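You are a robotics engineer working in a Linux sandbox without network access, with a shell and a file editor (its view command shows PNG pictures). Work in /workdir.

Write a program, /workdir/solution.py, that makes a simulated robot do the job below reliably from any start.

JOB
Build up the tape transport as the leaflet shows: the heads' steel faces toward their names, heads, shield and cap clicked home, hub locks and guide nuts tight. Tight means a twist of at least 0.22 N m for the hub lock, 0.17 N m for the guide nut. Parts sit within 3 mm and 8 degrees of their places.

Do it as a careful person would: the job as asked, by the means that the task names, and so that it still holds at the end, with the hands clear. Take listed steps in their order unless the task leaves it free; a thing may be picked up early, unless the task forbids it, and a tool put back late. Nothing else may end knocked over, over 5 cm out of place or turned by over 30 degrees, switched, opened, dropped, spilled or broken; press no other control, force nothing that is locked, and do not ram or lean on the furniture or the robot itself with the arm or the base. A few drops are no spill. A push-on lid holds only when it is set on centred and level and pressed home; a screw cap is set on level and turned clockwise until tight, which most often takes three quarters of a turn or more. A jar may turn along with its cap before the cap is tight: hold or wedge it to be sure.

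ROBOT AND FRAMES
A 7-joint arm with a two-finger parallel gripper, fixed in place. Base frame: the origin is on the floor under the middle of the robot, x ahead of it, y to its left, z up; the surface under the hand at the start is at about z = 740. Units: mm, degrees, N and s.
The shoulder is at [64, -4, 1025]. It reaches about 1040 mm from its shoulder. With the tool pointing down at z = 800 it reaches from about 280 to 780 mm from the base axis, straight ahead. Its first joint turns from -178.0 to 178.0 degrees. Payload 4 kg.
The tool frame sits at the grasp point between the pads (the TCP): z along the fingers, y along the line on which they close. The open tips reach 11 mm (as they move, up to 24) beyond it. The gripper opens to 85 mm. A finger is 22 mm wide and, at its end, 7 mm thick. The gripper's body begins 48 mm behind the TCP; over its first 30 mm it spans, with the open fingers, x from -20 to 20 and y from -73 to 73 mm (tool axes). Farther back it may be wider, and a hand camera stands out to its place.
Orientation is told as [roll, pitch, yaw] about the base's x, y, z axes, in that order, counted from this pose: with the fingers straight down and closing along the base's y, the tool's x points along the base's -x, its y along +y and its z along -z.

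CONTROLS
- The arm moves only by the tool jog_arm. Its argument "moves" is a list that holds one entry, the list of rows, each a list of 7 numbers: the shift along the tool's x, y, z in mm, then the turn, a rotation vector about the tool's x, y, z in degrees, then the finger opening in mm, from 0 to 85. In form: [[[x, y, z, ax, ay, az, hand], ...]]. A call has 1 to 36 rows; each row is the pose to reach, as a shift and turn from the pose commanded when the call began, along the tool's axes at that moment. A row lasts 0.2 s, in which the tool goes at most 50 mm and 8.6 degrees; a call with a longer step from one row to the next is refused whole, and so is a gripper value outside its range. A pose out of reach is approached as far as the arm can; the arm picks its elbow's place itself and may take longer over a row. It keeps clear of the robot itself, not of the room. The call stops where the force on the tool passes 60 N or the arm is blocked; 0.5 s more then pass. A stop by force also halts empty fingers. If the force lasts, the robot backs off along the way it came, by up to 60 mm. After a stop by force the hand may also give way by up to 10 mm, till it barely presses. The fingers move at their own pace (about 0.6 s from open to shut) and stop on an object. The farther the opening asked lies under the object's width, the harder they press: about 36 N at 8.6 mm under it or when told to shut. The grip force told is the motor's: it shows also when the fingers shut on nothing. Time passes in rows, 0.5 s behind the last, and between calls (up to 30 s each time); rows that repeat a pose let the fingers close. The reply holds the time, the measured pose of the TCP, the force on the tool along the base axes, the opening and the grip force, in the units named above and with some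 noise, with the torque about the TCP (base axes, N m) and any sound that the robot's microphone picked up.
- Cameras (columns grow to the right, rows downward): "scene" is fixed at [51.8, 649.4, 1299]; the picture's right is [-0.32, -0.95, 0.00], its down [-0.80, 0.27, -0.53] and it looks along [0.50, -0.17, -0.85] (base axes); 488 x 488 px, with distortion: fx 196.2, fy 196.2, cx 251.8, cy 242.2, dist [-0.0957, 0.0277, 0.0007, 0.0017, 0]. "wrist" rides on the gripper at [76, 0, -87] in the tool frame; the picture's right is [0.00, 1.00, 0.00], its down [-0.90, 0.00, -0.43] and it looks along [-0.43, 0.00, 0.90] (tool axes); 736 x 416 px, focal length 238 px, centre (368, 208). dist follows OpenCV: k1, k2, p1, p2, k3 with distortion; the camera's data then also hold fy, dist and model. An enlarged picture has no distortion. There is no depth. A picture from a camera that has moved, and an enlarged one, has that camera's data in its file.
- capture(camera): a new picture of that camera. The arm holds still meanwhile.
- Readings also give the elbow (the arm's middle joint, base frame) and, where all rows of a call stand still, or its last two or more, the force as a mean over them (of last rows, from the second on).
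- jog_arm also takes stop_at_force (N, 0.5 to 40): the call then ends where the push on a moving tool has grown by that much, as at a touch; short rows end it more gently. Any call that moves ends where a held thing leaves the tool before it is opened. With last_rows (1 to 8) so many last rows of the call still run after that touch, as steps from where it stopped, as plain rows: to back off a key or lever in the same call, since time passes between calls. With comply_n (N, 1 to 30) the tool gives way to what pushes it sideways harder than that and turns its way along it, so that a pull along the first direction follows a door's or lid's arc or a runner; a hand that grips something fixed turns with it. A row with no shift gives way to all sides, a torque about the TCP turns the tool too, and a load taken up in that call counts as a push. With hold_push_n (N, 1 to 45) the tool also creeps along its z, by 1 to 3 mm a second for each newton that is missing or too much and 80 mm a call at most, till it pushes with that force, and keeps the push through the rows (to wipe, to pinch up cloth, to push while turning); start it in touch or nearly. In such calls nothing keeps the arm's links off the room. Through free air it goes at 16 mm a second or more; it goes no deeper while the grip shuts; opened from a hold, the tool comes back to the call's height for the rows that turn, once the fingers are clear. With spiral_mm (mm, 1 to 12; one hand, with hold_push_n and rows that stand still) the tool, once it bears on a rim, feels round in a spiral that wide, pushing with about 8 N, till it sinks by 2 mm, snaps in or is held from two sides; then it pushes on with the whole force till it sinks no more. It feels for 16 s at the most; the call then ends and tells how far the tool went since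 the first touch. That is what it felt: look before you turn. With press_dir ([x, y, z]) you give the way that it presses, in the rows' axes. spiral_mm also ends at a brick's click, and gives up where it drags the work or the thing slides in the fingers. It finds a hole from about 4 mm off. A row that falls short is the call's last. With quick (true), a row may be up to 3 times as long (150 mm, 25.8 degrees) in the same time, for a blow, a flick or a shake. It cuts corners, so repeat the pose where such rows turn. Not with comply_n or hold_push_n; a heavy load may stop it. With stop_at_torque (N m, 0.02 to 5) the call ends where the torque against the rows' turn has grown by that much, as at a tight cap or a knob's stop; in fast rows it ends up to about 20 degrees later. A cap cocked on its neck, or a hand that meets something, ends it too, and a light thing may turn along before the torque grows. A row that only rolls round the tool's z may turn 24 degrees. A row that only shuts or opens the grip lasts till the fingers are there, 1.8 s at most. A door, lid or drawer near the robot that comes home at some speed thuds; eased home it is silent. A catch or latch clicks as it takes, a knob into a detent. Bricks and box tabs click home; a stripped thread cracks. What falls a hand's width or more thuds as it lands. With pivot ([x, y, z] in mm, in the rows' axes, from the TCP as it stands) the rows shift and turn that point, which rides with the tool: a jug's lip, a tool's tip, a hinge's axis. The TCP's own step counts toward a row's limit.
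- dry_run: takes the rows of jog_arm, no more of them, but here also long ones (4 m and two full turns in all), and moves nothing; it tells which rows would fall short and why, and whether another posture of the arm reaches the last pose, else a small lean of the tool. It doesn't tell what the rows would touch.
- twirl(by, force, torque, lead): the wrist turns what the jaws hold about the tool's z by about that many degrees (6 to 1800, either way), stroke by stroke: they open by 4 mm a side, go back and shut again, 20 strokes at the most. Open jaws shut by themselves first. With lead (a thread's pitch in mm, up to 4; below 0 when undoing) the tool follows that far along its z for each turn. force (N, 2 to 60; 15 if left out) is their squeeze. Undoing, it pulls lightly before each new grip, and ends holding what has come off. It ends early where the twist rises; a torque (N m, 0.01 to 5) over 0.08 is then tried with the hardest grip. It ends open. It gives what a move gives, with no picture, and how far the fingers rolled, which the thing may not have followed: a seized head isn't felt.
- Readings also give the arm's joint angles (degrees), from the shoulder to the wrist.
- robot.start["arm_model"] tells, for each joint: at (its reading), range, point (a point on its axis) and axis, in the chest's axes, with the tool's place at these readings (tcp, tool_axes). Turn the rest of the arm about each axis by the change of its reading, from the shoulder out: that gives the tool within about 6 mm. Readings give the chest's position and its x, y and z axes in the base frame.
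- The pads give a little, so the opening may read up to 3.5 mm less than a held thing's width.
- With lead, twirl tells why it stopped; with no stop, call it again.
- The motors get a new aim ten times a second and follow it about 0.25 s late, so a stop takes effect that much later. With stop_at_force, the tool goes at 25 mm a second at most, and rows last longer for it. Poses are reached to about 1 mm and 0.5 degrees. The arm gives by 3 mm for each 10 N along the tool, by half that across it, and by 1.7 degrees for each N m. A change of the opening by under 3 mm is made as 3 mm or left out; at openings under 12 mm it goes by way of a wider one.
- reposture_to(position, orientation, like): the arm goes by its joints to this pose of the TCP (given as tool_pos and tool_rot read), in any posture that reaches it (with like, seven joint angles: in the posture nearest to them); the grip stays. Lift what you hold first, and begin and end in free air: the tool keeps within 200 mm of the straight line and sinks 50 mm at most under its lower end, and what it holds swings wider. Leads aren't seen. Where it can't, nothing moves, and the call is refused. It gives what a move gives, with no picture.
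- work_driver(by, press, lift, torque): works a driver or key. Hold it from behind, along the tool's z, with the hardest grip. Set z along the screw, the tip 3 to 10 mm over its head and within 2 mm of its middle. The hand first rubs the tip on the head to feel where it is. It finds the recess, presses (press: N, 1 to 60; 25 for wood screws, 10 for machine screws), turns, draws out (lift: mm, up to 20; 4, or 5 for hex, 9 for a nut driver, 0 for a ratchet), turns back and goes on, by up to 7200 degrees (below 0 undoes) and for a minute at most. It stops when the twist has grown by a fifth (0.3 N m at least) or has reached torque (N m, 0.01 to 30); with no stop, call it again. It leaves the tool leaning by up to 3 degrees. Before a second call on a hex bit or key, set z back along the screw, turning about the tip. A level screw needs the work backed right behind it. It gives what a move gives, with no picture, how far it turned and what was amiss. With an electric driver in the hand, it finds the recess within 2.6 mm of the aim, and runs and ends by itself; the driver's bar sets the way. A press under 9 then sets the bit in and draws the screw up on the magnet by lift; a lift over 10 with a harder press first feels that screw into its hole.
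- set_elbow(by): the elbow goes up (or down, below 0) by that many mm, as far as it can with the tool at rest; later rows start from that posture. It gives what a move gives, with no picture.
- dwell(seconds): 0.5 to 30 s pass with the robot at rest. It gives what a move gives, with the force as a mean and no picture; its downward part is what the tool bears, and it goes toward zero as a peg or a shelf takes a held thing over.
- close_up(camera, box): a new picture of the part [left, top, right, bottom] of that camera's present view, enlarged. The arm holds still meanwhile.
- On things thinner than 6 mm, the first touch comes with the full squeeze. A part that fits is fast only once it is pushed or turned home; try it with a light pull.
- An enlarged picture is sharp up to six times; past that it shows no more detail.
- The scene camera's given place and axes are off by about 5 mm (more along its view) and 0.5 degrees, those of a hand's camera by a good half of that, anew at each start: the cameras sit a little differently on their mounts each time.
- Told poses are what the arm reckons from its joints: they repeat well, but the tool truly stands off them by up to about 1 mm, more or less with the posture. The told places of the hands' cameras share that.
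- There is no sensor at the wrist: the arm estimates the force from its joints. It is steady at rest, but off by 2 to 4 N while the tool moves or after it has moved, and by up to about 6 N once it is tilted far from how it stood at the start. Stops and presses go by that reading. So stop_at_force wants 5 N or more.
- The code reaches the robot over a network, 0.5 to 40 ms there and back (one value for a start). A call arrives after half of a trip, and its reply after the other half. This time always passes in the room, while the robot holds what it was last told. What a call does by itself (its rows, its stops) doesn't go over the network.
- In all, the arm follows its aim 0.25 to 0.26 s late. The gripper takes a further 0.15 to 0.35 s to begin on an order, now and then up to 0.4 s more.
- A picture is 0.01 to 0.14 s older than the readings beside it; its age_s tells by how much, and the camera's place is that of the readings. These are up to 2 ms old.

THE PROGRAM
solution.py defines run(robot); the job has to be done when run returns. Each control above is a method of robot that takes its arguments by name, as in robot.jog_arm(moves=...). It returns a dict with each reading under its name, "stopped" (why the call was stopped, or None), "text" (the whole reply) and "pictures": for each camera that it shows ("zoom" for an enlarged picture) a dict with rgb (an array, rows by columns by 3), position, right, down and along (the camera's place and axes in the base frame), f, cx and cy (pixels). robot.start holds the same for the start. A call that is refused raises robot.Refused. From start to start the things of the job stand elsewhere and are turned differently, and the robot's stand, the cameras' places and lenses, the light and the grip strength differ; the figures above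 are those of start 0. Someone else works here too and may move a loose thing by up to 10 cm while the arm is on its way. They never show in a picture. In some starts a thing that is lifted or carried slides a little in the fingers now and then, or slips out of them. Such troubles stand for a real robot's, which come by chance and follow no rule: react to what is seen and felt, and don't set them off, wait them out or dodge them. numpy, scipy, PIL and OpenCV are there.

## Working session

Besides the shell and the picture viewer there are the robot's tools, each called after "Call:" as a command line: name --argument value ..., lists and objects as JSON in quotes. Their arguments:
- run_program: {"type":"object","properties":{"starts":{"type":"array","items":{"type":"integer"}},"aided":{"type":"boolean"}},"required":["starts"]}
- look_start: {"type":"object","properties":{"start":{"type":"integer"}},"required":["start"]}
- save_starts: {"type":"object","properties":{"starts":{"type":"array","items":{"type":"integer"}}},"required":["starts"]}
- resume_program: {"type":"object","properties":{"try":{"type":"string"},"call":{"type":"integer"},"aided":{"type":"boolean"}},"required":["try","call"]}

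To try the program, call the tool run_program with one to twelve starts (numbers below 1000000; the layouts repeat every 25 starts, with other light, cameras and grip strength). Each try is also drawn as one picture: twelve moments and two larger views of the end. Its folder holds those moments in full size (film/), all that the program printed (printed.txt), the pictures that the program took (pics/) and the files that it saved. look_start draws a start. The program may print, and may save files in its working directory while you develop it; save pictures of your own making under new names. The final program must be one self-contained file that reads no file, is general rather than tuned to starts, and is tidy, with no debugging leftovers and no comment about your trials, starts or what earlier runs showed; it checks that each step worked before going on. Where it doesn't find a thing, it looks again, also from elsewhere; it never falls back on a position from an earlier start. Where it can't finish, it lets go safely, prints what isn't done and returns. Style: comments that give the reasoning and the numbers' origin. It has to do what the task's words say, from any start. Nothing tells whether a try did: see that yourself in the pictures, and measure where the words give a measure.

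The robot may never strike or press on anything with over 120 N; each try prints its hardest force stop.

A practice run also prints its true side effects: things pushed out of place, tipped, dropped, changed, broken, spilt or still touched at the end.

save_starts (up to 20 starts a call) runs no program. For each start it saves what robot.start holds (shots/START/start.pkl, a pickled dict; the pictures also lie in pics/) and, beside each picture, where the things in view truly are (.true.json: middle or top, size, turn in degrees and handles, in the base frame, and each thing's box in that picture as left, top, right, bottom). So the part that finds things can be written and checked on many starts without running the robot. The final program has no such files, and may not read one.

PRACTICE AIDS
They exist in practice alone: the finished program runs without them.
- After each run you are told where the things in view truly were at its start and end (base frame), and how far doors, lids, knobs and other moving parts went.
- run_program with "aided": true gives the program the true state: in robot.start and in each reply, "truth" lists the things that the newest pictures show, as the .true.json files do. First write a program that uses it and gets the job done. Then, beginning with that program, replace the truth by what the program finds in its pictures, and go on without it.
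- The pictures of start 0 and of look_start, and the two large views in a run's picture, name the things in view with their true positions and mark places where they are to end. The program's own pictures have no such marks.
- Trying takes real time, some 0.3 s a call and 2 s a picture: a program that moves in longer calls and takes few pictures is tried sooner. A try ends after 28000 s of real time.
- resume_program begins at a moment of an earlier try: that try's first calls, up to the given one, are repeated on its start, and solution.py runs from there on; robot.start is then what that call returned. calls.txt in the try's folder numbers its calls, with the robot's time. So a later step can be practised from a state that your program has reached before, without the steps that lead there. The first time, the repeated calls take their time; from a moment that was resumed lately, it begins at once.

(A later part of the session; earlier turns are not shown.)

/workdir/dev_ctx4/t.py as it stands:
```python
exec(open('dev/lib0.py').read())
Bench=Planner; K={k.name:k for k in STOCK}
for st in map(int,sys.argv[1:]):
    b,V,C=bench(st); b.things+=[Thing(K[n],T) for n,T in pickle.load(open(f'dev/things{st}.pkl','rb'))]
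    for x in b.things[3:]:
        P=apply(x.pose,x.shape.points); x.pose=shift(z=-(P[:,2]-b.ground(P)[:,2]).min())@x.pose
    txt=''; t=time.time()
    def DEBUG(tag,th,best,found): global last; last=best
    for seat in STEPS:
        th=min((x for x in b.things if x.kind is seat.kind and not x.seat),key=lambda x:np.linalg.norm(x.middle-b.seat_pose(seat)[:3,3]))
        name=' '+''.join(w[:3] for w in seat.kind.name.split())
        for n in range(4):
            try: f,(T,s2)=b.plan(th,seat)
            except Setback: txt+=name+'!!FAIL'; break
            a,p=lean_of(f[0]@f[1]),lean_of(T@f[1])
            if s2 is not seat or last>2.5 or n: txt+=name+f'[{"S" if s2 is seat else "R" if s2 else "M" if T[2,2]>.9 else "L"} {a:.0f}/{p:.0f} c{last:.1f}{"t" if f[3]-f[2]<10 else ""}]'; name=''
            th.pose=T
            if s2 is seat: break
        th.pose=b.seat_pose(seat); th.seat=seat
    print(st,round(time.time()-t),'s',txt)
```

```bash
cd /workdir; cat dev/p7_look.py dev/p8_plan.py
```

```text
def outward(point):
    return unit(np.asarray(point) * (1, 1, 0))


def hanging(ahead, lean=0.0, roll=0.0):
    """Tool axes with the fingers down and the camera on the side `ahead`, leaning that way and rolled."""
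    return turn(np.cross(ahead, UP), lean) @ np.c_[ahead, np.cross(ahead, UP), -UP] @ turn(UP, roll)


class Bench:
    """The arm, its camera and what is known of the things on the table."""

    def __init__(self, robot):
        self.robot, self.arm = robot, Arm(robot)
        self.lens = View(robot.start["pictures"]["wrist"])
        self.camera = inv(self.arm.pose) @ self.lens.told          # its told place in the tool frame
        self.mount, self.white = np.eye(4), np.ones(3)
        self.things = []
        self.held = self.hold = None                               # the thing in the hand, and its pose there
        self.deck = self.mat = self.leaflet = None
        self.mistaken = []                                         # finds that a close look did not bear out
        self.snags = []                                            # tool poses with which a part could not be taken

    def relief(self, without=None, margin=2):
        return Relief([thing for thing in self.things if thing is not without and thing is not self.held], margin)

    def covers(self, without=None):
        return [(thing.shape, thing.pose) for thing in self.things
                if thing not in (without, self.held, self.mat)]

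    def outline(self, opening):
        """Points on the hand at this opening, or on the hand and what it holds."""
        if self.held:
            return np.vstack([apply(self.hold, self.held.shape.points[::4]), hand_points(round(self.arm.width))])
        return hand_points(round(opening))

    def travel(self, T, opening=None, least_rise=0.0):
        """Goes to a pose by the lowest way that keeps the hand and what it holds clear of everything."""
        arm = self.arm
        opening = arm.opening if opening is None else min(opening, 85.0)
        points, relief = self.outline(max(arm.width, opening)), self.relief(margin=10)
        for retry in (False, True):
            if retry or arm.reply["joint angles"][5] < 0:
                arm.untangle()
            for rise, drop in sorted(itertools.product((0, 30, 70, 120, 200), repeat=2), key=sum):
                up, over, down = arm.route(T, max(rise, least_rise), drop)
                if relief.clears(np.array([up[-1], *over[::6], down[0]]), points, 14).all():
                    break
            if arm.follow(paced(up + over + down) + [T], opening):
                DEBUG('joints', arm)
                return arm.lift_elbow()
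            if arm.reply["stopped"]:
                raise Setback("the hand was stopped on its way", arm.pose[:3, 3])
        raise Setback("a pose was out of reach")

    def picture(self, point=None, half=None):
        """A picture from the wrist: the whole view, or enlarged to `half` mm to each side of a point."""
        if point is None:
            shot = self.robot.capture(camera="wrist")["pictures"]["wrist"]
        else:
            local = apply(inv(self.arm.pose @ self.camera @ self.mount), point)
            size = np.array(self.lens.rgb.shape[1::-1])
            side = size / size[0] * np.clip(half * self.lens.f / max(local[2], 1), size[0] / 12, size[0] / 2)
            middle = np.clip(local[:2] / max(local[2], 1) * self.lens.f + self.lens.centre, side, size - side)
            box = [round(v) for v in (*(middle - side), *(middle + side))]
            shot = self.robot.close_up(camera="wrist", box=box)["pictures"]["zoom"]
        view = View(shot, self.mount, self.white)
        self.arm.pose = view.told @ inv(self.camera)
        view.covers = [(hand_shape(round(self.arm.width)), self.arm.pose)]
        if self.held:
            view.covers.append((self.held.shape, self.arm.pose @ self.hold))
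        return view

    def stance(self, R, point, distance):
        """The tool pose with axes R that has a point straight ahead of the camera."""
        return frame(R, point - R @ apply(self.camera, distance * UP))

    def overview(self, mat):
        """Pictures of the whole work area from 42 cm above it, at twice the camera's plain scale."""
        views = []
        for x, y, lean in ((-340, -70, 8), (-340, 60, 21), (0, 60, 21), (0, -70, 8), (360, -70, 8), (360, 60, 21)):
            R = hanging(mat[:3, 1], lean)
            eye = apply(mat, (x, y, 420))
            self.travel(frame(R, eye - R @ self.camera[:3, 3]), 85)
            ahead = self.arm.pose @ self.camera
            views.append(self.picture(apply(ahead, (0.1 * x, -120, 420)), 325))
            if (x, y) == (0, 60):
                wide = self.picture()
        return views, wide

    def survey(self):
        """Finds the fixed things, and with the deck as a target, how the camera sits on the hand."""
        mat = find_mat(View(self.robot.capture(camera="scene")["pictures"]["scene"]))
        views, wide = self.overview(mat)
        table = apply(mat, [(x, y, TABLE_TOP - MAT_TOP) for x in (*range(-560, -460, 10), *range(460, 560, 10))
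                            for y in range(-120, 200, 10)]).reshape(20, -1, 3)
        greys = np.vstack([view.plan(view.rgb, table)[view.sees(table)] for view in views]) + 1.0
        self.white = np.median(greys / greys.mean(1, keepdims=True), 0)
        for view in views:
            view.white = self.white
        score, deck = identify(DECK, views, mat[:3, 3], 120, count=3)
        if score < 0.3:
            raise Setback("the deck was not found")
        self.deck, self.mat = Thing(DECK, deck), Thing(MAT, mat)
        self.leaflet = Thing(LEAFLET, find_leaflet([wide], mat, [(DECK.shape, deck)]))
        self.things = [self.mat, self.deck, self.leaflet]
        close = []
        for lean, roll, distance in ((0, 140, 300), (25, 60, 220), (-12, 0, 240), (25, -60, 220), (0, -140, 300), (0, -70, 200)):
            self.travel(self.stance(hanging(outward(deck[:3, 3]), lean, roll), deck[:3, 3], distance))
            close.append(self.picture(deck[:3, 3], 200))
        deck, mount = fit_mount(DECK.shape, deck, views + close, self.mount, (8, 6, 4, 3, 2, 1.2))
        height = DECK_TOP - (MAT_TOP - TABLE_TOP) / 2 * (angle(deck[:3, 2], UP) > 0.7)      # tilted: two feet off the mat
        self.deck.pose, self.mount = fit_mount(DECK.shape, deck, views + close, mount, (1.2, 0.8, 0.5), height)
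        for view in views:
            view.pose = view.told @ self.mount
        self.mat.pose = fit_pose(MAT.shape, mat, views, (24, 16, 10, 6, 4, 2, 1.5), self.covers(),
                                 (mat, mat, (30, 30, 0.01, 1e-5, 1e-5, 0.1)))
        DEBUG('survey', self, views, close, wide)
        if edge_support(DECK.shape, self.deck.pose, close) < 0.4:
            raise Setback("the pictures of the deck did not agree")
        self.take_stock(views)

    def ground(self, points):
        """The points, set down on the deck, the mat or the table."""
        z = np.full(points.shape[:-1], TABLE_TOP)
        for thing in (self.mat, self.deck):
            local = apply(inv(thing.pose), np.concatenate([points[..., :2], z[..., None]], -1))
            z = np.where((np.abs(local[..., :2]) < thing.shape.boxes[0, [1, 3]]).all(-1), z - local[..., 2], z)
        return np.concatenate([points[..., :2], z[..., None]], -1)

    def rested(self, shape, pose):
        """A pose freed of the small errors in lean and height that the pictures leave."""
        flat = unit(np.where(np.abs(pose[2, :3]) < 0.07, 0, pose[2, :3]))
        R = swing(pose[:3, :3] @ flat, UP) @ pose[:3, :3]
        pose = frame(R, apply(pose, shape.middle) - R @ shape.middle)
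        points = apply(pose, shape.points)
        gap = (points[:, 2] - self.ground(points)[:, 2]).min() - 0.2
        return shift(z=-gap) @ pose if gap < 4 else pose

    def overlaps(self, kind, pose, without=None):
        """Whether a thing in this pose would share room with a known one."""
        def sunk(shape, T, other, U):
            return (other.distance(apply(inv(U) @ T, shape.skin[:, :3])) < -1.0).mean() > 0.12

        for shape, T in self.covers(without):
            if np.linalg.norm(T[:3, 3] - pose[:3, 3]) < 2 * (shape.size + kind.shape.size):
                if sunk(kind.shape, pose, shape, T) or sunk(shape, T, kind.shape, pose):
                    return True
        posts = np.c_[DECK.shape.rounds[:, :2], DECK.shape.rounds[:, 3] + 3]
        return kind.shape.distance(apply(inv(pose) @ self.deck.pose, posts)).min() < -2

    def lacking(self, kind):
        return STOCK[kind] - sum(thing.kind is kind for thing in self.things)

    def take_stock(self, views):
        """Looks in these pictures for the things whose places are not known: large ones first, and on the deck last."""
        grid = self.ground(apply(self.mat.pose, level_grid((10, 50, 0), Chart.CELL, 290, 126)))
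        doubtful = []
        for on_deck in (False, True):
            if not any(map(self.lacking, STOCK)):
                return
            chart = Chart(views, grid + 8 * UP, (grid[..., 2] > MAT_TOP + 10) == on_deck)
            for kind in filter(self.lacking, STOCK):
                for spot in chart.spots(kind, self.lacking(kind) + 5, self.covers()):
                    score, pose = identify(kind, views, self.ground(spot), max(12, 0.3 * kind.shape.size), self.covers(), 3)
                    DEBUG('cand', kind, (score, pose))
                    thing = Thing(kind, self.rested(kind.shape, pose), score)
                    if apply(inv(self.mat.pose), thing.middle)[1] < TABLE_FRONT or self.overlaps(kind, pose):
                        continue
                    if score > kind.sure:
                        self.things.append(thing)
                    elif all(other.kind is not kind or np.linalg.norm(other.middle - thing.middle) > 15 for other in self.mistaken):
                        doubtful.append(thing)
                    if not self.lacking(kind):
                        break
        for thing in sorted(doubtful, key=lambda thing: thing.kind.sure - thing.score):
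            if thing.score > 0.5 * thing.kind.sure and self.lacking(thing.kind) and not self.overlaps(thing.kind, thing.pose):
                self.things.append(thing)


# Costs in planning. A lean of 35 degrees in taking, or of 25 in putting down, counts 1.
REGRASP = 3.0         # putting a part down and taking it anew
RIGHTING = 5.0        # the least that it takes to turn a lying part upright: a lean of 45 degrees at both ends


def lean_of(tools):
    return np.degrees(np.arccos(np.clip(-tools[..., 2, 2], -1, 1)))


class Goal:
    """Poses in which a part may be put down, with a cost each; `seats` is None for the bare mat."""

    def __init__(self, poses, costs=0.0, seats=None):
        self.poses, self.costs = np.array(poses).reshape(-1, 4, 4), costs
        self.seats = seats or [None] * len(self.poses)


class Planner(Bench):
    """Chooses how to take a part so that it can also be put where it has to go."""

    def base_of(self, seat):
        return next(thing for thing in self.things if thing.kind is seat.base)

    def seat_pose(self, seat):
        return self.base_of(seat).pose @ seat.pose

    def seat_goal(self, seats):
        """A part that may slide the last bit can be let go a little early where the fingers lack room."""
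        options = [(self.seat_pose(seat) @ shift(z=early) @ alike, 0.25 * early, seat) for seat in seats
                   for alike in seat.kind.alike if alike[2, 2] > 0
                   for early in ((0,) if seat.torque or seat.depth < 12 else (0, 3, 7))]
        poses, costs, seats = zip(*options) if options else ((), (), ())
        return Goal(poses, np.array(costs), seats)

    def free_spots(self, thing):
        """The most open places on the mat that the hand reaches from straight above, with a cost each."""
        cell = 4.0
        grid = apply(self.mat.pose, level_grid(0, cell, 106, 36))
        free = np.pad(self.relief(thing).height(grid) < MAT_TOP + 1, 1)
        room = cv2.distanceTransform(free.astype(np.uint8), cv2.DIST_L2, 5)[1:-1, 1:-1] * cell - thing.shape.size
        radius = np.hypot(grid[..., 0], grid[..., 1])
        cost = ((60 - room).clip(0) / 30) ** 2 + (np.abs(radius - 590) / 130) ** 4 + np.linalg.norm(grid - thing.middle, axis=2) / 700
        cost[(room < 3) | (radius > 760)] = np.inf
        spots = []
        while len(spots) < 8 and np.isfinite(cost.min()):
            spots.append((grid.reshape(-1, 3)[cost.argmin()], cost.min()))
            cost[np.linalg.norm(grid - spots[-1][0], axis=2) < 45] = np.inf
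        return spots

    def mat_goal(self, thing, turns):
        poses, costs = [], []
        for (spot, cost), R in itertools.product(self.free_spots(thing), turns):
            poses.append(frame(R, spot - R @ thing.shape.middle * (1, 1, 0) - (thing.shape.points @ R[2]).min() * UP))
            costs.append(cost)
        return Goal(poses, np.array(costs))

    def upright_goal(self, thing):
        """A head stands only in a free slot of the rack, any other part on the mat."""
        if thing.kind not in (ERASE, RECORD, PLAY):
            return self.mat_goal(thing, spins(UP, np.arange(0, 360, 15)))
        slots = [Seat(thing.kind, xy, 10, 17, base=RACK, yaw=yaw) for xy in SLOTS for yaw in (0, 180) if not self.lacking(RACK)]
        relief, footprint = self.relief(thing), thing.shape.points * (1.3, 1.3, 0)
        return self.seat_goal([slot for slot in slots if relief.clears(self.seat_pose(slot)[None], footprint, -2)[0]])

    def lying_goal(self, thing, seat):
        """On its side on the mat; each pose also bears the cost of righting the part from there."""
        sides = [turn(X, 90) @ turn(UP, spin) for spin in range(0, 360, 90)]
        goal = self.mat_goal(thing, spun(sides, 20))
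        relief, onward = self.relief(thing), np.full(len(goal.poses), 30.0)
        after = [(0.0, self.seat_goal([seat])), (REGRASP, self.upright_goal(thing))]
        for (thickness, grasps, costs), (detour, then) in itertools.product(grasp_families(thing.kind), after):
            if np.isfinite(self.placing(then, grasps[0])).any():
                taking = self.effort(goal.poses @ grasps[0], 35)
                for grasp, cost in zip(grasps[::2], costs[::2]):
                    put = self.landing(relief, then, grasp, thickness, 20) if (taking + detour + cost < onward).any() else None
                    if put is not None:
                        total = taking + detour + cost + put[0]
                        better = np.flatnonzero(total < onward)
                        better = better[relief.clears(goal.poses[better] @ grasp, hand_points(round(thickness + 15)), 2)]
                        onward[better] = total[better]
        goal.costs = goal.costs + np.where(onward < 30, onward - RIGHTING, np.inf)
        return goal

    def goals(self, thing, seat):
        """The seat, and places where the part can be taken anew, each with the least cost of that detour."""
        yield 0.0, lambda: self.seat_goal([seat])
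        yield REGRASP, lambda: self.upright_goal(thing)
        if thing.shape.size < 30:
            yield REGRASP + RIGHTING, lambda: self.lying_goal(thing, seat)

    def effort(self, tools, easy_lean):
        """A cost for tool poses at the work: it grows with their lean and as the closing line leaves the level."""
        lean, skew = lean_of(tools), np.degrees(np.arcsin(np.abs(tools[:, 2, 1]).clip(0, 1)))
        cost = np.where((lean > 68) | (skew > 42), np.inf, (lean / easy_lean) ** 2 + (skew / 15) ** 2)
        for T in self.snags:
            cost += 6 * (np.linalg.norm(tools[:, :3, 3] - T[:3, 3], axis=1) < 25) * (np.abs(tools[:, :3, 1] @ T[:3, 1]) > 0.9)
        able = np.isfinite(cost)
        if able.any():
            cost[able] += self.arm.kin.strain(tools[able])
        return cost

    def cheapest(self, relief, tools, costs, widths, limit=np.inf):
        """The number of the cheapest pose that leaves the hand room at these openings, or None."""
        order = np.argsort(costs)[:np.sum(costs < limit)]
        for batch in np.split(order, [3, 12, 40]):
            for width in widths:
                batch = batch[relief.clears(tools[batch], hand_points(round(width)), 1.2)]
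            if len(batch):
                return batch[0]
        return None

    def placing(self, goal, grasp):
        """The costs of a goal's poses for a part held with this grasp."""
        return goal.costs + self.effort(goal.poses @ grasp, 25)

    def landing(self, relief, goal, grasp, thickness, limit):
        """The best of a goal's poses for a part held with this grasp, as (cost, pose, seat), or None."""
        costs = self.placing(goal, grasp)
        j = self.cheapest(relief, goal.poses @ grasp, costs, (thickness + 7, thickness), limit)
        return None if j is None else (costs[j], goal.poses[j], goal.seats[j])

    def plan(self, thing, seat):
        """The best way to move a part on: (its pose, grasp, thickness, opening) and (new pose, seat or None)."""
        relief, starts = self.relief(thing), thing.pose @ thing.kind.alike
        families = [(family, self.effort(starts @ family[1][0], 35)) for family in grasp_families(thing.kind)]
        best, found = 45.0, None
        for detour, make_goal in self.goals(thing, seat):
            if detour >= best:
                break
            goal = make_goal()
            ranked = [(taking.min(), self.placing(goal, family[1][0]).min(initial=np.inf), family, taking)
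                      for family, taking in families if taking.min() < best]
            for least_take, least_put, (thickness, grasps, costs), taking in sorted(ranked, key=lambda item: item[0] + item[1]):
                for (grasp, cost), (play, tight) in itertools.product(zip(grasps, costs), ((15, 0.0), (7, 1.5))):
                    left = best - detour - cost - tight
                    if least_take + least_put < left:
                        i = self.cheapest(relief, starts @ grasp, taking, (thickness + play, thickness), left - least_put)
                        put = None if i is None else self.landing(relief, goal, grasp, thickness, left - taking[i])
                        if put is not None:
                            best = best - left + taking[i] + put[0]
                            found = (starts[i], grasp, thickness, thickness + play), put[1:]
        DEBUG('plan', thing, best, found)
        if found is None:
            self.snags.append(frame(turn(X, 90), thing.middle))
            raise Setback(f"no way was found to take the {thing.kind.name}")
        return found
```

```bash
cd /workdir; cat dev/p9_work.py
```

```text
# What is known before a fit, as spreads along and about three axes (mm, radians). They are set about ten
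# times tighter than the true doubt, as the many points of one edge don't err independently.
RESTING = (3, 3, 0.02, 0.002, 0.002, 0.05)             # on the ground: free to slide and turn there
STANDING = (0.3, 0.3, 0.03, 0.0002, 0.0002, 0.002)     # the deck or the rack, since it was last measured
SEATED = (0.3, 0.3, 1, 0.02, 0.02, 0.02)               # on a post: free to slide along it
GRIPPED = (1, 0.1, 0.02, 0.001, 0.01, 0.002)           # between the pads, in the tool's axes


class Finder(Planner):
    """Keeps track of the things: looks at them from close by, and searches for those that have moved."""

    def loose(self, kind=None):
        return [thing for thing in self.things if thing.kind.grips and thing is not self.held
                and kind in (None, thing.kind) and not (thing.seat and thing.seat.base is DECK)]

    def look_around(self, point, half, without=None, distance=190, earlier=()):
        """Two enlarged pictures of a point, from directions well apart, also from those of earlier ones."""
        turns = [hanging(outward(point), lean, roll) for lean in (-15, 0, 15, 30, 45) for roll in range(-135, 136, 45)]
        tools = np.array([self.stance(R, point, distance + more) for more in (0, 80) for R in turns])
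        eyes, rolls = (tools @ self.camera)[:, :3, 3], self.arm.kin.joints(tools)[:, 6]
        sights = unit(eyes - point)
        costs = self.arm.kin.strain(tools) + np.repeat((0, 1.5), len(turns)) + ((1 - sights[:, 2]) / 0.25) ** 2
        costs[~self.relief(margin=10).clears(tools, self.outline(85), 20)] = np.inf
        for shape, pose in self.covers(without):
            costs += 6 * shape.hides(apply(inv(pose), point), apply(inv(pose), eyes))
        views = []
        for _ in range(2):
            again = sum(10 * np.exp((sights @ unit(view.pose[:3, 3] - point) - 1) / 0.09) for view in (*earlier, *views))
            best = np.argmin(costs + again + np.abs(rolls - self.arm.reply["joint angles"][6]) / 150)
            if np.isinf(costs[best]):
                raise Setback("a place could not be looked at")
            self.travel(tools[best], None if self.held else 85)
            views.append(self.picture(point, half))
        return views

    def review(self, views, without=None):
        """Corrects the poses of the loose things that two of these pictures show, and forgets those that are gone."""
        for thing in self.loose():
            covers, points = self.covers(thing), apply(thing.pose, thing.shape.points[::10])
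            showing = [view for view in views if view.sees(points, covers).mean() > 0.8]
            if thing is not without and not thing.seat and len(showing) > 1:
                pose = settle(thing.shape, thing.pose, showing, covers, reach=4)
                score = judge(thing.kind, pose, showing, covers)
                DEBUG('review', thing.kind.name, round(score, 2), round(thing.score, 2), (pose - thing.pose)[:3, 3])
                if score > 0.8 * thing.kind.sure:
                    thing.pose = self.rested(thing.shape, pose)
                elif score < 0.4 * thing.kind.sure:
                    self.things.remove(thing)

    def rank(self, thing, views):
        """The ways in which a part may lie at its place, as (score, pose), best first."""
        kind, shape, covers, ranked = thing.kind, thing.shape, self.covers(thing), []
        for guess in (thing.pose, *guesses(kind, views, self.ground(thing.middle), 16, covers, 4 if kind.round else 10)):
            free = settle(shape, guess, views, covers)
            pose = self.rested(shape, free)
            pose = fit_pose(shape, pose, views, (1.5, 1, 0.6), covers, (pose, np.eye(4), RESTING))
            ranked += [(judge(kind, pose, views, covers), pose), (0.85 * judge(kind, free, views, covers), free)]
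        return sorted(ranked, key=lambda found: -found[0])

    def inspect(self, thing):
        """Finds a loose part's pose from close by, from more and more sides until no other pose comes near it."""
        kind, views = thing.kind, []
        for _ in range(3):
            views += self.look_around(thing.middle, thing.shape.size + 60, thing, earlier=views)
            self.review(views[-2:], thing)
            (score, pose), *others = self.rank(thing, views)
            rival = max((other for other, T in others if min(apart(T, U)[1] for U in pose @ kind.alike) > 25), default=0)
            DEBUG('inspect', thing, score, pose, views, self, rival)
            if score < 0.5 * kind.sure or score > max(1.25 * rival, 0.85 * kind.sure):
                break
        if score < 0.7 * kind.sure:
            self.things.remove(thing)
            self.mistaken.append(thing)
            raise Setback(f"the {kind.name} is not where it was", thing.middle)
        thing.pose, thing.score = pose, score

    def search(self, place=None):
        """Looks for the things whose places are not known: round a place, or over the whole table."""
        views = self.overview(self.mat.pose)[0] if place is None else self.look_around(self.ground(place), 190, distance=300)
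        self.review(views)
        self.take_stock(views)
        DEBUG('search', self, views)

    def choose(self, seat):
        """The loose part of the right kind that lies nearest to its seat; those that gave trouble come last."""
        ring = [(-250, 0), (250, 0), (0, -150), (0, 170), (-380, -120), (380, -120), (-420, 140), (420, 140), (-560, 0), (560, 0)]
        for place in (None, *apply(self.mat.pose, [(x, y, 0) for x, y in ring])):
            if not self.loose(seat.kind) and (place is None or np.hypot(*place[:2]) < 1000):
                self.search(place)
        if not self.loose(seat.kind):
            self.mistaken.clear()
            raise Setback(f"no {seat.kind.name} was found")
        return min(self.loose(seat.kind), key=lambda thing: np.linalg.norm(thing.middle - self.seat_pose(seat)[:3, 3])
                   + 1000 * sum(np.linalg.norm(thing.middle - T[:3, 3]) < 45 for T in self.snags))

    def locate(self, base, views, guess=None):
        """Measures where the deck or the rack stands, and tells whether that worked; what sits on it goes along."""
        covers, guess = self.covers(base), base.pose if guess is None else guess
        pose = fit_pose(base.shape, guess, views, (3, 2, 1.2, 0.8, 0.5), covers, (guess, guess, STANDING))
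        score = edge_support(base.shape, pose, views, covers, least=0.03)
        DEBUG('locate', base, score, pose, views, covers, self)
        if score > 0.4:
            for thing in self.things:
                if thing.seat and thing.seat.base is base.kind:
                    thing.pose = pose @ inv(base.pose) @ thing.pose
            base.pose = pose
        return score > 0.4

    def find_again(self, base):
        """Looks for the deck or the rack from high above."""
        views = self.look_around(base.middle, base.shape.size + 80, base, distance=340)
        if not self.locate(base, views):
            _, guess = identify(base.kind, views, np.r_[base.middle[:2], MAT_TOP], 120, count=3)
            if not self.locate(base, views, guess):
                raise Setback(f"the {base.kind.name} was not found")

    def height_on(self, thing, seat):
        """How far above its seat the camera finds a part."""
        home, covers, found = self.seat_pose(seat), self.covers(thing), []
        views = self.look_around(thing.middle, 1.5 * thing.shape.size + 30, thing)
        for height in np.arange(0, seat.depth + 3, 3):
            guess = home @ shift(z=height)
            pose = fit_pose(thing.shape, guess, views, (2, 1.2, 0.7), covers, (guess, guess, SEATED))
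            found.append((judge(thing.kind, pose, views, covers), pose))
        score, pose = max(found, key=lambda item: item[0])
        DEBUG('verify', thing, score, home, pose, views, self, [round(s, 2) for s, _ in found])
        x, y, height = apply(inv(home), pose[:3, 3])
        if not thing.fast and (score < 0.6 * thing.kind.sure or math.hypot(x, y) > 3.5):
            self.things.remove(thing)
            raise Setback(f"the {thing.kind.name} is not on its seat", home[:3, 3])
        thing.pose = home @ shift(z=height * (height > 1.5))
        return height


class Fitter(Finder):
    """Takes the parts and fits them, and checks each step by camera and by feel."""

    thickness = 0.0        # the opening read with the part in the hand

    def slipped(self):
        return self.arm.width < self.thickness - 4

    def close_in(self, T, axis):
        """Friction leaves the tool some tenths beside its aim; nudges along the axis take most of that out."""
        arm = self.arm
        if not arm.follow(line(arm.aim, T, 12) + [T]):
            raise Setback("the hand was stopped on its way down", T[:3, 3])
        for _ in range(3):
            miss = T[:3, 3] - arm.pose[:3, 3]
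            if np.linalg.norm(np.cross(miss, axis)) < 0.25:
                break
            aim = frame(p=0.7 * miss) @ arm.aim
            arm.follow([along(axis, 2, aim), aim, aim])
        DEBUG('close', T, self)

    def descend(self, tool):
        """Brings the open fingers down round a part, feeling for anything in their way."""
        arm = self.arm
        for force in (8, 12):          # the second try rules out a stop by the force reading's own drift
            if arm.pose[2, 3] < tool[2, 3] + 23 or arm.move(shift(z=22) @ tool, 10, stop_at_force=force):
                arm.move(frame(p=(tool - arm.pose)[:3, 3]) @ arm.aim, 2.5, stop_at_force=force)
            DEBUG('down', tool, self)
            if apart(arm.pose, tool)[0] < 2.5:
                return
        self.snags.append(tool)
        raise Setback("the fingers met something", tool[:3, 3])

    def pick(self, thing, start, grasp, thickness, opening):
        arm, covers, name = self.arm, self.covers(thing), thing.kind.name
        self.travel(shift(z=40) @ start @ grasp, opening)
        view = self.picture(thing.middle, 1.8 * thing.shape.size + 8)
        pose = fit_pose(thing.shape, start, [view], (2.5, 1.5, 0.9, 0.5), covers, (start, np.eye(4), RESTING))
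        score = judge(thing.kind, pose, [view], covers)
        DEBUG('last', thing, score, start, pose, view, self)
        if score < 0.45 * thing.score or apart(pose, start)[0] > 3.5:
            self.snags.append(start @ grasp)
            raise Setback(f"the {name} has moved")
        tool = frame(p=(pose - start)[:3, 3]) @ start @ grasp
        self.descend(tool)
        arm.grip(max(thickness - 9, 0))
        DEBUG('grip', thickness, self)
        if not -3.5 < arm.width - thickness < 2:
            arm.grip(opening)
            self.snags.append(tool)
            raise Setback(f"the {name} did not lie right between the fingers")
        x, _, z = apply(inv(arm.pose), tool[:3, 3])
        self.held, self.hold, self.thickness, thing.seat = thing, shift(x=x, z=z) @ inv(grasp), arm.width, None
        arm.clicked = False
        arm.move(shift(z=25) @ arm.aim, 6)

    def check_hold(self, view):
        """Measures how the part lies between the pads, which fix all but its slide and turn along them."""
        thing, tool, covers = self.held, self.arm.pose, self.covers()
        known, _ = tool @ self.hold, view.covers.pop()
        pose = fit_pose(thing.shape, known, [view], (2.5, 1.5, 0.9, 0.5), covers, (known, tool, GRIPPED))
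        score = edge_support(thing.shape, pose, [view], covers)
        DEBUG('hold', thing, score, known, pose, view, self)
        self.hold = inv(tool) @ pose
        view.covers.append((thing.shape, pose))

    def line_up(self, base, local, depth):
        """Brings the held part over its place on a base, measures both, and gives the tool's pose for that place."""
        arm = self.arm
        height = max(depth + 12, 62 - local[2, 3]) if base is self.deck else depth + 12       # the posts are 52 mm high
        for found in (base is self.mat, True):
            hover = along(base.pose[:3, 2], height, base.pose @ local @ inv(self.hold))
            if not self.slipped():
                self.travel(hover, least_rise=max(0, hover[2, 3] - arm.aim[2, 3]))
            if self.slipped():
                raise Setback(f"the {self.held.kind.name} slipped out")
            view = self.picture(apply(arm.pose @ self.hold, self.held.shape.middle), 1.8 * self.held.shape.size + 10)
            self.check_hold(view)
            if base is self.mat or self.locate(base, [view, self.picture(apply(base.pose, local[:3, 3]), 190)]) or found:
                return base.pose @ local @ inv(self.hold)
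            self.find_again(base)

    def put(self, pose, seat):
        """Lowers the held part to a pose on a seat or on the mat, and lets go."""
        arm, thing, base = self.arm, self.held, self.base_of(seat) if seat else self.mat
        local = inv(base.pose) @ pose
        depth = seat.mouth - local[2, 3] if seat else 0

        def left():
            return axis @ (arm.pose - tool)[:3, 3]

        for blind in (False, True, True):
            tool, axis = self.line_up(base, local, depth), base.pose[:3, 2]
            self.close_in(along(axis, depth + 4, tool), axis)
            for force in (7, 11):
                if left() > 1.5 and not self.slipped():
                    arm.move(along(axis, -left() - 1.5, arm.aim), 1.3, stop_at_force=force)
                    DEBUG('put', left(), tool, self)
            if blind and left() > depth - 4 and not self.slipped():
                arm.feel(-axis, 25 if seat.click else 8)
                DEBUG('put', left(), tool, self)
            if seat and seat.click and not self.slipped():
                arm.push(-axis, 36)        # push fits take up to 30 N
                DEBUG('put', left(), tool, self)
            if not seat and left() > 4:
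                raise Setback("something lies on the chosen spot", pose[:3, 3])
            if not seat or arm.clicked or self.slipped() or left() < depth - 4:
                return self.let_go(seat)
        raise Setback(f"the {thing.kind.name} would not go onto its seat")

    def let_go(self, seat):
        arm, thing = self.arm, self.held
        thing.pose = self.seat_pose(seat) if seat else self.rested(thing.shape, arm.pose @ self.hold)
        thing.seat, thing.fast, self.held = seat, arm.clicked and seat is not None and seat.click, None
        arm.grip(self.thickness + 8)
        arm.move(shift(z=30 + (seat.depth if seat else 0)) @ arm.aim, 10)

    def set_down(self):
        """Lays the held part on an open spot of the mat, the way it hangs in the hand."""
        thing = self.held
        goal = self.mat_goal(thing, spins(UP, range(0, 360, 30)) @ (self.arm.pose @ self.hold)[:3, :3])
        for gap in (0, 4, 10, 20):        # the fingertips may stand out below it
            put = self.landing(self.relief(thing), Goal(shift(z=gap) @ goal.poses, goal.costs), inv(self.hold), self.thickness, 99)
            if put is not None:
                return self.put(*put[1:])
        raise Setback(f"no spot was found for the {thing.kind.name}")

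    def bring(self, seat):
        """Gets a part onto its seat, by way of the mat or the rack where it has to be taken anew."""
        for _ in range(4):
            thing = self.choose(seat)
            if thing.seat:
                self.height_on(thing, thing.seat)
            else:
                self.inspect(thing)
            taking, putting = self.plan(thing, seat)
            self.pick(thing, *taking)
            self.put(*putting)
            if thing.seat is seat:
                return thing
        raise Setback(f"the {seat.kind.name} could not be turned the right way")

    def straddle(self, thing, seat, tips, opening):
        """Brings the fingertips to a height over a seat, with the tool along its post."""
        local = seat.pose @ shift(z=tips + reach_of(opening)) @ frame(spins(UP, range(0, 360, 15)) @ FLIP)
        tools = self.deck.pose @ local
        best = self.cheapest(self.relief(thing, margin=1), tools, self.effort(tools, 25), [opening])
        if best is None:
            raise Setback(f"there is no room for the hand at the {thing.kind.name}")
        self.travel(shift(z=35) @ tools[best], opening)
        self.locate(self.deck, [self.picture(thing.middle, 190)])
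        self.descend(self.deck.pose @ local[best])

    def screw(self, thing, seat, height):
        """Turns a part down its thread until the twist rises; each call gives it two and a half turns."""
        self.straddle(thing, seat, height + 3.5, thing.kind.grips[0][3] + 12)
        for _ in range(3):
            stopped = self.arm.note(self.robot.twirl(by=1800, force=20, torque=seat.torque, lead=seat.pitch))["stopped"]
            DEBUG('screw', seat, self)
            if stopped:
                break
        thing.fast = "torque" in (stopped or "")
        self.arm.move(shift(z=35) @ self.arm.aim, 10)

    def push_home(self, thing, seat, height):
        """Pushes on a part's top with the fingertips, to both sides of its post; tells whether it is home then."""
        arm, home, top = self.arm, self.seat_pose(seat), thing.shape.points[:, 2].max()
        self.straddle(thing, seat, height + top + 5, 12)
        arm.clicked = False
        arm.push(-home[:3, 2], 36 if seat.click else 12)
        left = apply(inv(home) @ arm.pose, reach_of(12) * UP)[2] - top
        DEBUG('pushed', left, self.arm.clicked)
        thing.fast = arm.clicked if seat.click else left < 1.5
        arm.move(shift(z=30 + seat.depth) @ arm.aim, 10)
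        return thing.fast

    def fit(self, seat):
        """One step of the leaflet: done when the camera, the click or the twist says so."""
        thing = next((thing for thing in self.things if thing.seat is seat), None) or self.bring(seat)
        for _ in range(3):
            height = self.height_on(thing, seat)
            if seat.torque:
                if thing.fast and height < 2.5:
                    return
                self.screw(thing, seat, height)
            elif thing.fast or (height < 1.5 and not seat.click) or self.push_home(thing, seat, height):
                return
        if not seat.torque:
            thing.seat = None          # it is taken off and put on anew
        raise Setback(f"the {thing.kind.name} did not go home")

    def recover(self, place):
        """Gets the hand free after a setback, and looks at the place where it happened."""
        arm = self.arm
        if self.held and self.slipped():
            thing, place = self.held, apply(arm.pose @ self.hold, self.held.shape.middle)
            seat = next(seat for seat in STEPS if not any(other.seat is seat for other in self.things))
            if seat.kind is thing.kind and np.hypot(*apply(inv(self.seat_pose(seat)), place)[:2]) < 8:
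                return self.let_go(seat)         # it may have dropped onto its post
            self.things.remove(thing)
            self.held = None
        arm.move(arm.raised(arm.aim, 30), 10)
        if place is not None and self.deck:
            self.search(place)
        if self.held:
            self.set_down()

    def persist(self, step, *args):
        """Begins a step again after each setback, up to ten times; tells whether it got done."""
        place = None
        for attempt in range(10):
            try:
                if attempt:
                    self.recover(place)
                step(*args)
                DEBUG('done', self)
                return True
            except (Setback, self.robot.Refused) as trouble:
                print("Setback:", trouble)
                DEBUG('setback', trouble, self)
                place = getattr(trouble, "place", None)
        return False

    def withdraw(self):
        """Puts down whatever is still in the hand, and lifts the hand clear."""
        if self.held:
            self.persist(self.recover, None)
        self.arm.move(self.arm.raised(self.arm.aim, max(1020 - self.arm.aim[2, 3], 1)))


def run(robot):
    fitter, steps = Fitter(robot), list(STEPS)
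    if fitter.persist(fitter.survey):
        while steps and fitter.persist(fitter.fit, steps[0]):
            steps.pop(0)
    fitter.withdraw()
    print("Not fitted: " + ", ".join(seat.kind.name for seat in steps) if steps else "All parts are fitted.")
```

```bash
cd /workdir; echo ------; cat dev/s.py dev/l.sh dev/lib0.py dev/m.py dev/t.py; ls runs | tail -8
```

```text
------
# s.py [n] : compact summary of the last n runs (or a folder)
import sys,glob,re
a=sys.argv[1] if len(sys.argv)>1 else '1'
ds=sorted(glob.glob('/workdir/runs/*'))[-int(a):] if len(a)<3 else glob.glob(f'/workdir/runs/{a}*')
def nums(s): return [float(x) for x in re.findall(r'-?\d+\.?\d*(?:e-?\d+)?',s)]
for d in ds:
    out=[]; cur=''
    for l in open(d+'/log.txt'):
        l=l.rstrip(); w=l.split(); n=nums(l)
        if not w: continue
        pic=(re.findall(r'd(\d\d\d)_',l) or [''])[0]
        if w[0]=='deck': cur+=f'deck {n[:6]} mount {n[6:12]} {n[12]}'
        elif 'inspect' in w[:4]:
            if cur: out.append(cur)
            mv=sum(x*x for x in n[7:10])**.5
            cur=f"{pic} {''.join(x[:3] for x in l.split(' inspect')[0].split())} i{n[1]:.2f}"+(f'/{n[2]:.2f}' if n[2]>.5*n[1] else '')+(f' MV{mv:.0f}' if mv>4 else '')+(f' up{n[12]:.2f}' if abs(n[12])<.97 else '')
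        elif w[0]=='plan': cur+=(f' L{w[3]}' if w[3]!='0/0' else '')+('' if w[7]=='deck' else ' >'+w[7])
        elif w[0]=='last': cur+=f' l{w[1]}'.replace('0.','.') if n[0]<.55 or n[1]<.55 else ''
        elif w[0]=='hold': cur+=f' h{n[0]:.2f}'.replace('0.','.')+(f'({n[1]:.1f},{n[5]:.1f})' if abs(n[1])>1.2 or abs(n[5])>1.5 else '')
        elif w[0]=='locate': cur+=f' loc{n[0]:.2f}({max(abs(n[1]),abs(n[2])):.1f},{n[6]:.1f})' if n[0]<.5 or max(abs(n[1]),abs(n[2]))>.9 or abs(n[6])>.3 else ''
        elif w[0]=='put': cur+=f' p{n[0]:.1f}'+('S' if 'first touch' in l else '')
        elif w[0]=='push': cur+='*' if 'True' in l else '.'
        elif w[0]=='pushed': cur+=f' PUSHED{n[0]:.1f}{w[-1][0]}'
        elif w[0]=='screw': cur+=' s'+re.findall(r'rolled: (-?\d+)',l)[0]+('T' if 'rose' in l else '')
        elif w[0]=='verify': cur+=f' v{n[0]:.2f}'.replace('0.','.')+(f'({n[1]:.1f},{n[2]:.1f},{n[3]:.1f})' if max(map(abs,n[1:4]))>1.1 else '')
        elif w[0]=='DONE': cur+=' ok'; last=l
        elif w[0]=='grip': gf=n[-1]
        elif w[0]=='review':
            if n[0]<.3: cur+=f' gone({w[1][:3]}{w[2][:3]})'
        elif w[0] in('close','down','stage'): pass
        else: out+=[cur,'   '+re.sub(' +',' ',l)[:210]]; cur='  '
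    out.append(cur)
    print(d[-11:],'grip',gf,re.findall(r't=\d+',last),re.findall(r'\d\d:\d\d:\d\d',last)); print('\n'.join(x for x in out if x.strip()))
# l.sh [n-th last run] : short log
cd /workdir; d=$(ls -d runs/* | tail -${1:-1} | head -1); echo $d; grep -v "review\|  close\|  down\|  grip\|  push " $d/log.txt | sed 's/stopped in row \([0-9]*\): the force on the tool changed by as much as was asked; th/stop\1/; s/call=/c/; s/  */ /g' | cut -c1-${2:-150}
import glob,time,sys,os,pickle,json
for f in sorted(glob.glob('/workdir/dev/p[0-9]_*.py'))+['/workdir/dev/draw.py']: exec(compile(open(f).read(),f,'exec'))
np.set_printoptions(precision=2,suppress=True,linewidth=200)
def vec(T): return np.r_[T[:3,3],Rotation.from_matrix(T[:3,:3]).as_rotvec(degrees=True)]
def DEBUG(*a): pass
def unpack(d,mount,white,w=85):
    v=View(d,mount,white); v.covers=[(hand_shape(d.get('w',w)),d['hand'])]; return v
def bench(st):
    S=pickle.load(open(glob.glob(f'/workdir/runs/02[01]_start{st}/survey.pkl')[0],'rb'))
    class R: start=pickle.load(open(f'/workdir/shots/{st}/start.pkl','rb'))
    b=Bench(R); b.mount,b.white=S['mount'],S['white']
    b.deck,b.mat,b.leaflet=Thing(DECK,S['deck']),Thing(MAT,S['mat']),Thing(LEAFLET,S['leaflet']); b.things=[b.mat,b.deck,b.leaflet]
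    return b,[unpack(d,b.mount,b.white) for d in S['views']],[unpack(d,b.mount,b.white) for d in S['close']]
def truth(st): return json.load(open(f'/workdir/shots/{st}/pics/000_scene.true.json'))['things']
def crop(V,t,half=45,n=130,cov=()):
    v=max(V,key=lambda v:v.sees(level_grid(t.middle,15,1),cov).sum()+0.1*unit(v.pose[:3,3]-t.middle)[2])
    c=v.project(t.middle); r=max(half,t.shape.size*1.1)*0.6*v.f/np.linalg.norm(v.pose[:3,3]-t.middle); k=n/2/r
    im=draw(v,[(t.shape,t.pose)],k); im=cv2.getRectSubPix(im,(n,n),tuple(map(float,(c+.5)*k)))
    cv2.putText(im,f'{t.kind.name[:8]} {t.score:.2f}',(2,12),0,0.42,(0,255,255),1); return im
KINDS={k.name:k for k in (*STOCK,DECK,MAT,LEAFLET)}
def load(path):
    """a d###.pkl file -> (bench, views, data)"""
    D=pickle.load(open(path,'rb')); S=D['state']; folder=os.path.dirname(path)
    class R: start=pickle.load(open(folder+'/start.pkl','rb'))
    b=Fitter(R); b.mount,b.white=S['mount'],S['white']
    for name,pose,score,seat in S['things']:
        t=Thing(KINDS[name],pose,score); t.seat=None if seat is None else STEPS[seat]; b.things.append(t)
    b.mat,b.deck,b.leaflet=b.things[:3]
    if S['held'] is not None: b.held,b.hold=b.things[S['held']],S['hold']
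    V=[]
    for d in D['views']:
        v=View(dict(d,rgb=cv2.imdecode(d['rgb'],1)),b.mount,b.white); v.covers=[(hand_shape(round(d['w'])),d['hand'])]; V.append(v)
    b.arm.pose=b.arm.aim=D['views'][-1]['hand']; b.arm.width=D['views'][-1]['w']
    return b,V,D
def near(b,D): return min((t for t in b.things if t.kind.name==D['kind']),key=lambda t:np.linalg.norm(t.pose[:3,3]-D['pose'][:3,3]))
def zoom(v,p,half,n=400,items=(),cov=()):
    c=v.project(p); r=half*v.f/np.linalg.norm(v.pose[:3,3]-p); k=n/2/r
    return cv2.getRectSubPix(draw(v,items,k,cov),(n,n),tuple(map(float,(c+.5)*k)))
import sys,cv2,numpy as np
# usage: m.py out cols scale files...
out,cols,sc=sys.argv[1],int(sys.argv[2]),float(sys.argv[3])
ims=[]
for f in sys.argv[4:]:
    im=cv2.imread(f)
    if im is None: print('missing',f); continue
    im=cv2.resize(im,None,fx=sc,fy=sc,interpolation=cv2.INTER_AREA if sc<1 else cv2.INTER_CUBIC)
    cv2.putText(im,f.split('/')[-1][:-4],(3,14),0,0.5,(0,255,255),1)
    ims.append(im)
H=max(i.shape[0] for i in ims);W=max(i.shape[1] for i in ims)
rows=(len(ims)+cols-1)//cols
M=np.zeros((H*rows,W*cols,3),np.uint8)
for k,i in enumerate(ims): M[k//cols*H:k//cols*H+i.shape[0],k%cols*W:k%cols*W+i.shape[1]]=i
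cv2.imwrite(out,M)
exec(open('dev/lib0.py').read())
Bench=Planner; K={k.name:k for k in STOCK}
exec(os.environ.get("PATCH",""))
for st in map(int,sys.argv[1:]):
    b,V,C=bench(st); b.things+=[Thing(K[n],T) for n,T in pickle.load(open(f'dev/things{st}.pkl','rb'))]
    for x in b.things[3:]:
        P=apply(x.pose,x.shape.points); x.pose=shift(z=-(P[:,2]-b.ground(P)[:,2]).min())@x.pose
    txt=''; t=time.time()
    def DEBUG(tag,th,best,found): global last; last=best
    for seat in STEPS:
        th=min((x for x in b.things if x.kind is seat.kind and not x.seat),key=lambda x:np.linalg.norm(x.middle-b.seat_pose(seat)[:3,3]))
        name=' '+''.join(w[:3] for w in seat.kind.name.split())
        for n in range(4):
            try: f,(T,s2)=b.plan(th,seat)
            except Setback: txt+=name+'!!FAIL'; break
            a,p=lean_of(f[0]@f[1]),lean_of(T@f[1])
            if s2 is not seat or last>2.5 or n: txt+=name+f'[{"S" if s2 is seat else "R" if s2 else "M" if T[2,2]>.9 else "L"} {a:.0f}/{p:.0f} c{last:.1f}{"t" if f[3]-f[2]<10 else ""}]'; name=''
            th.pose=T
            if s2 is seat: break
        th.pose=b.seat_pose(seat); th.seat=seat
    print(st,round(time.time()-t),'s',txt)
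028_start13
029_start13
030_start13
031_start13
032_start0
033_start0
034_start1
034_start2
```

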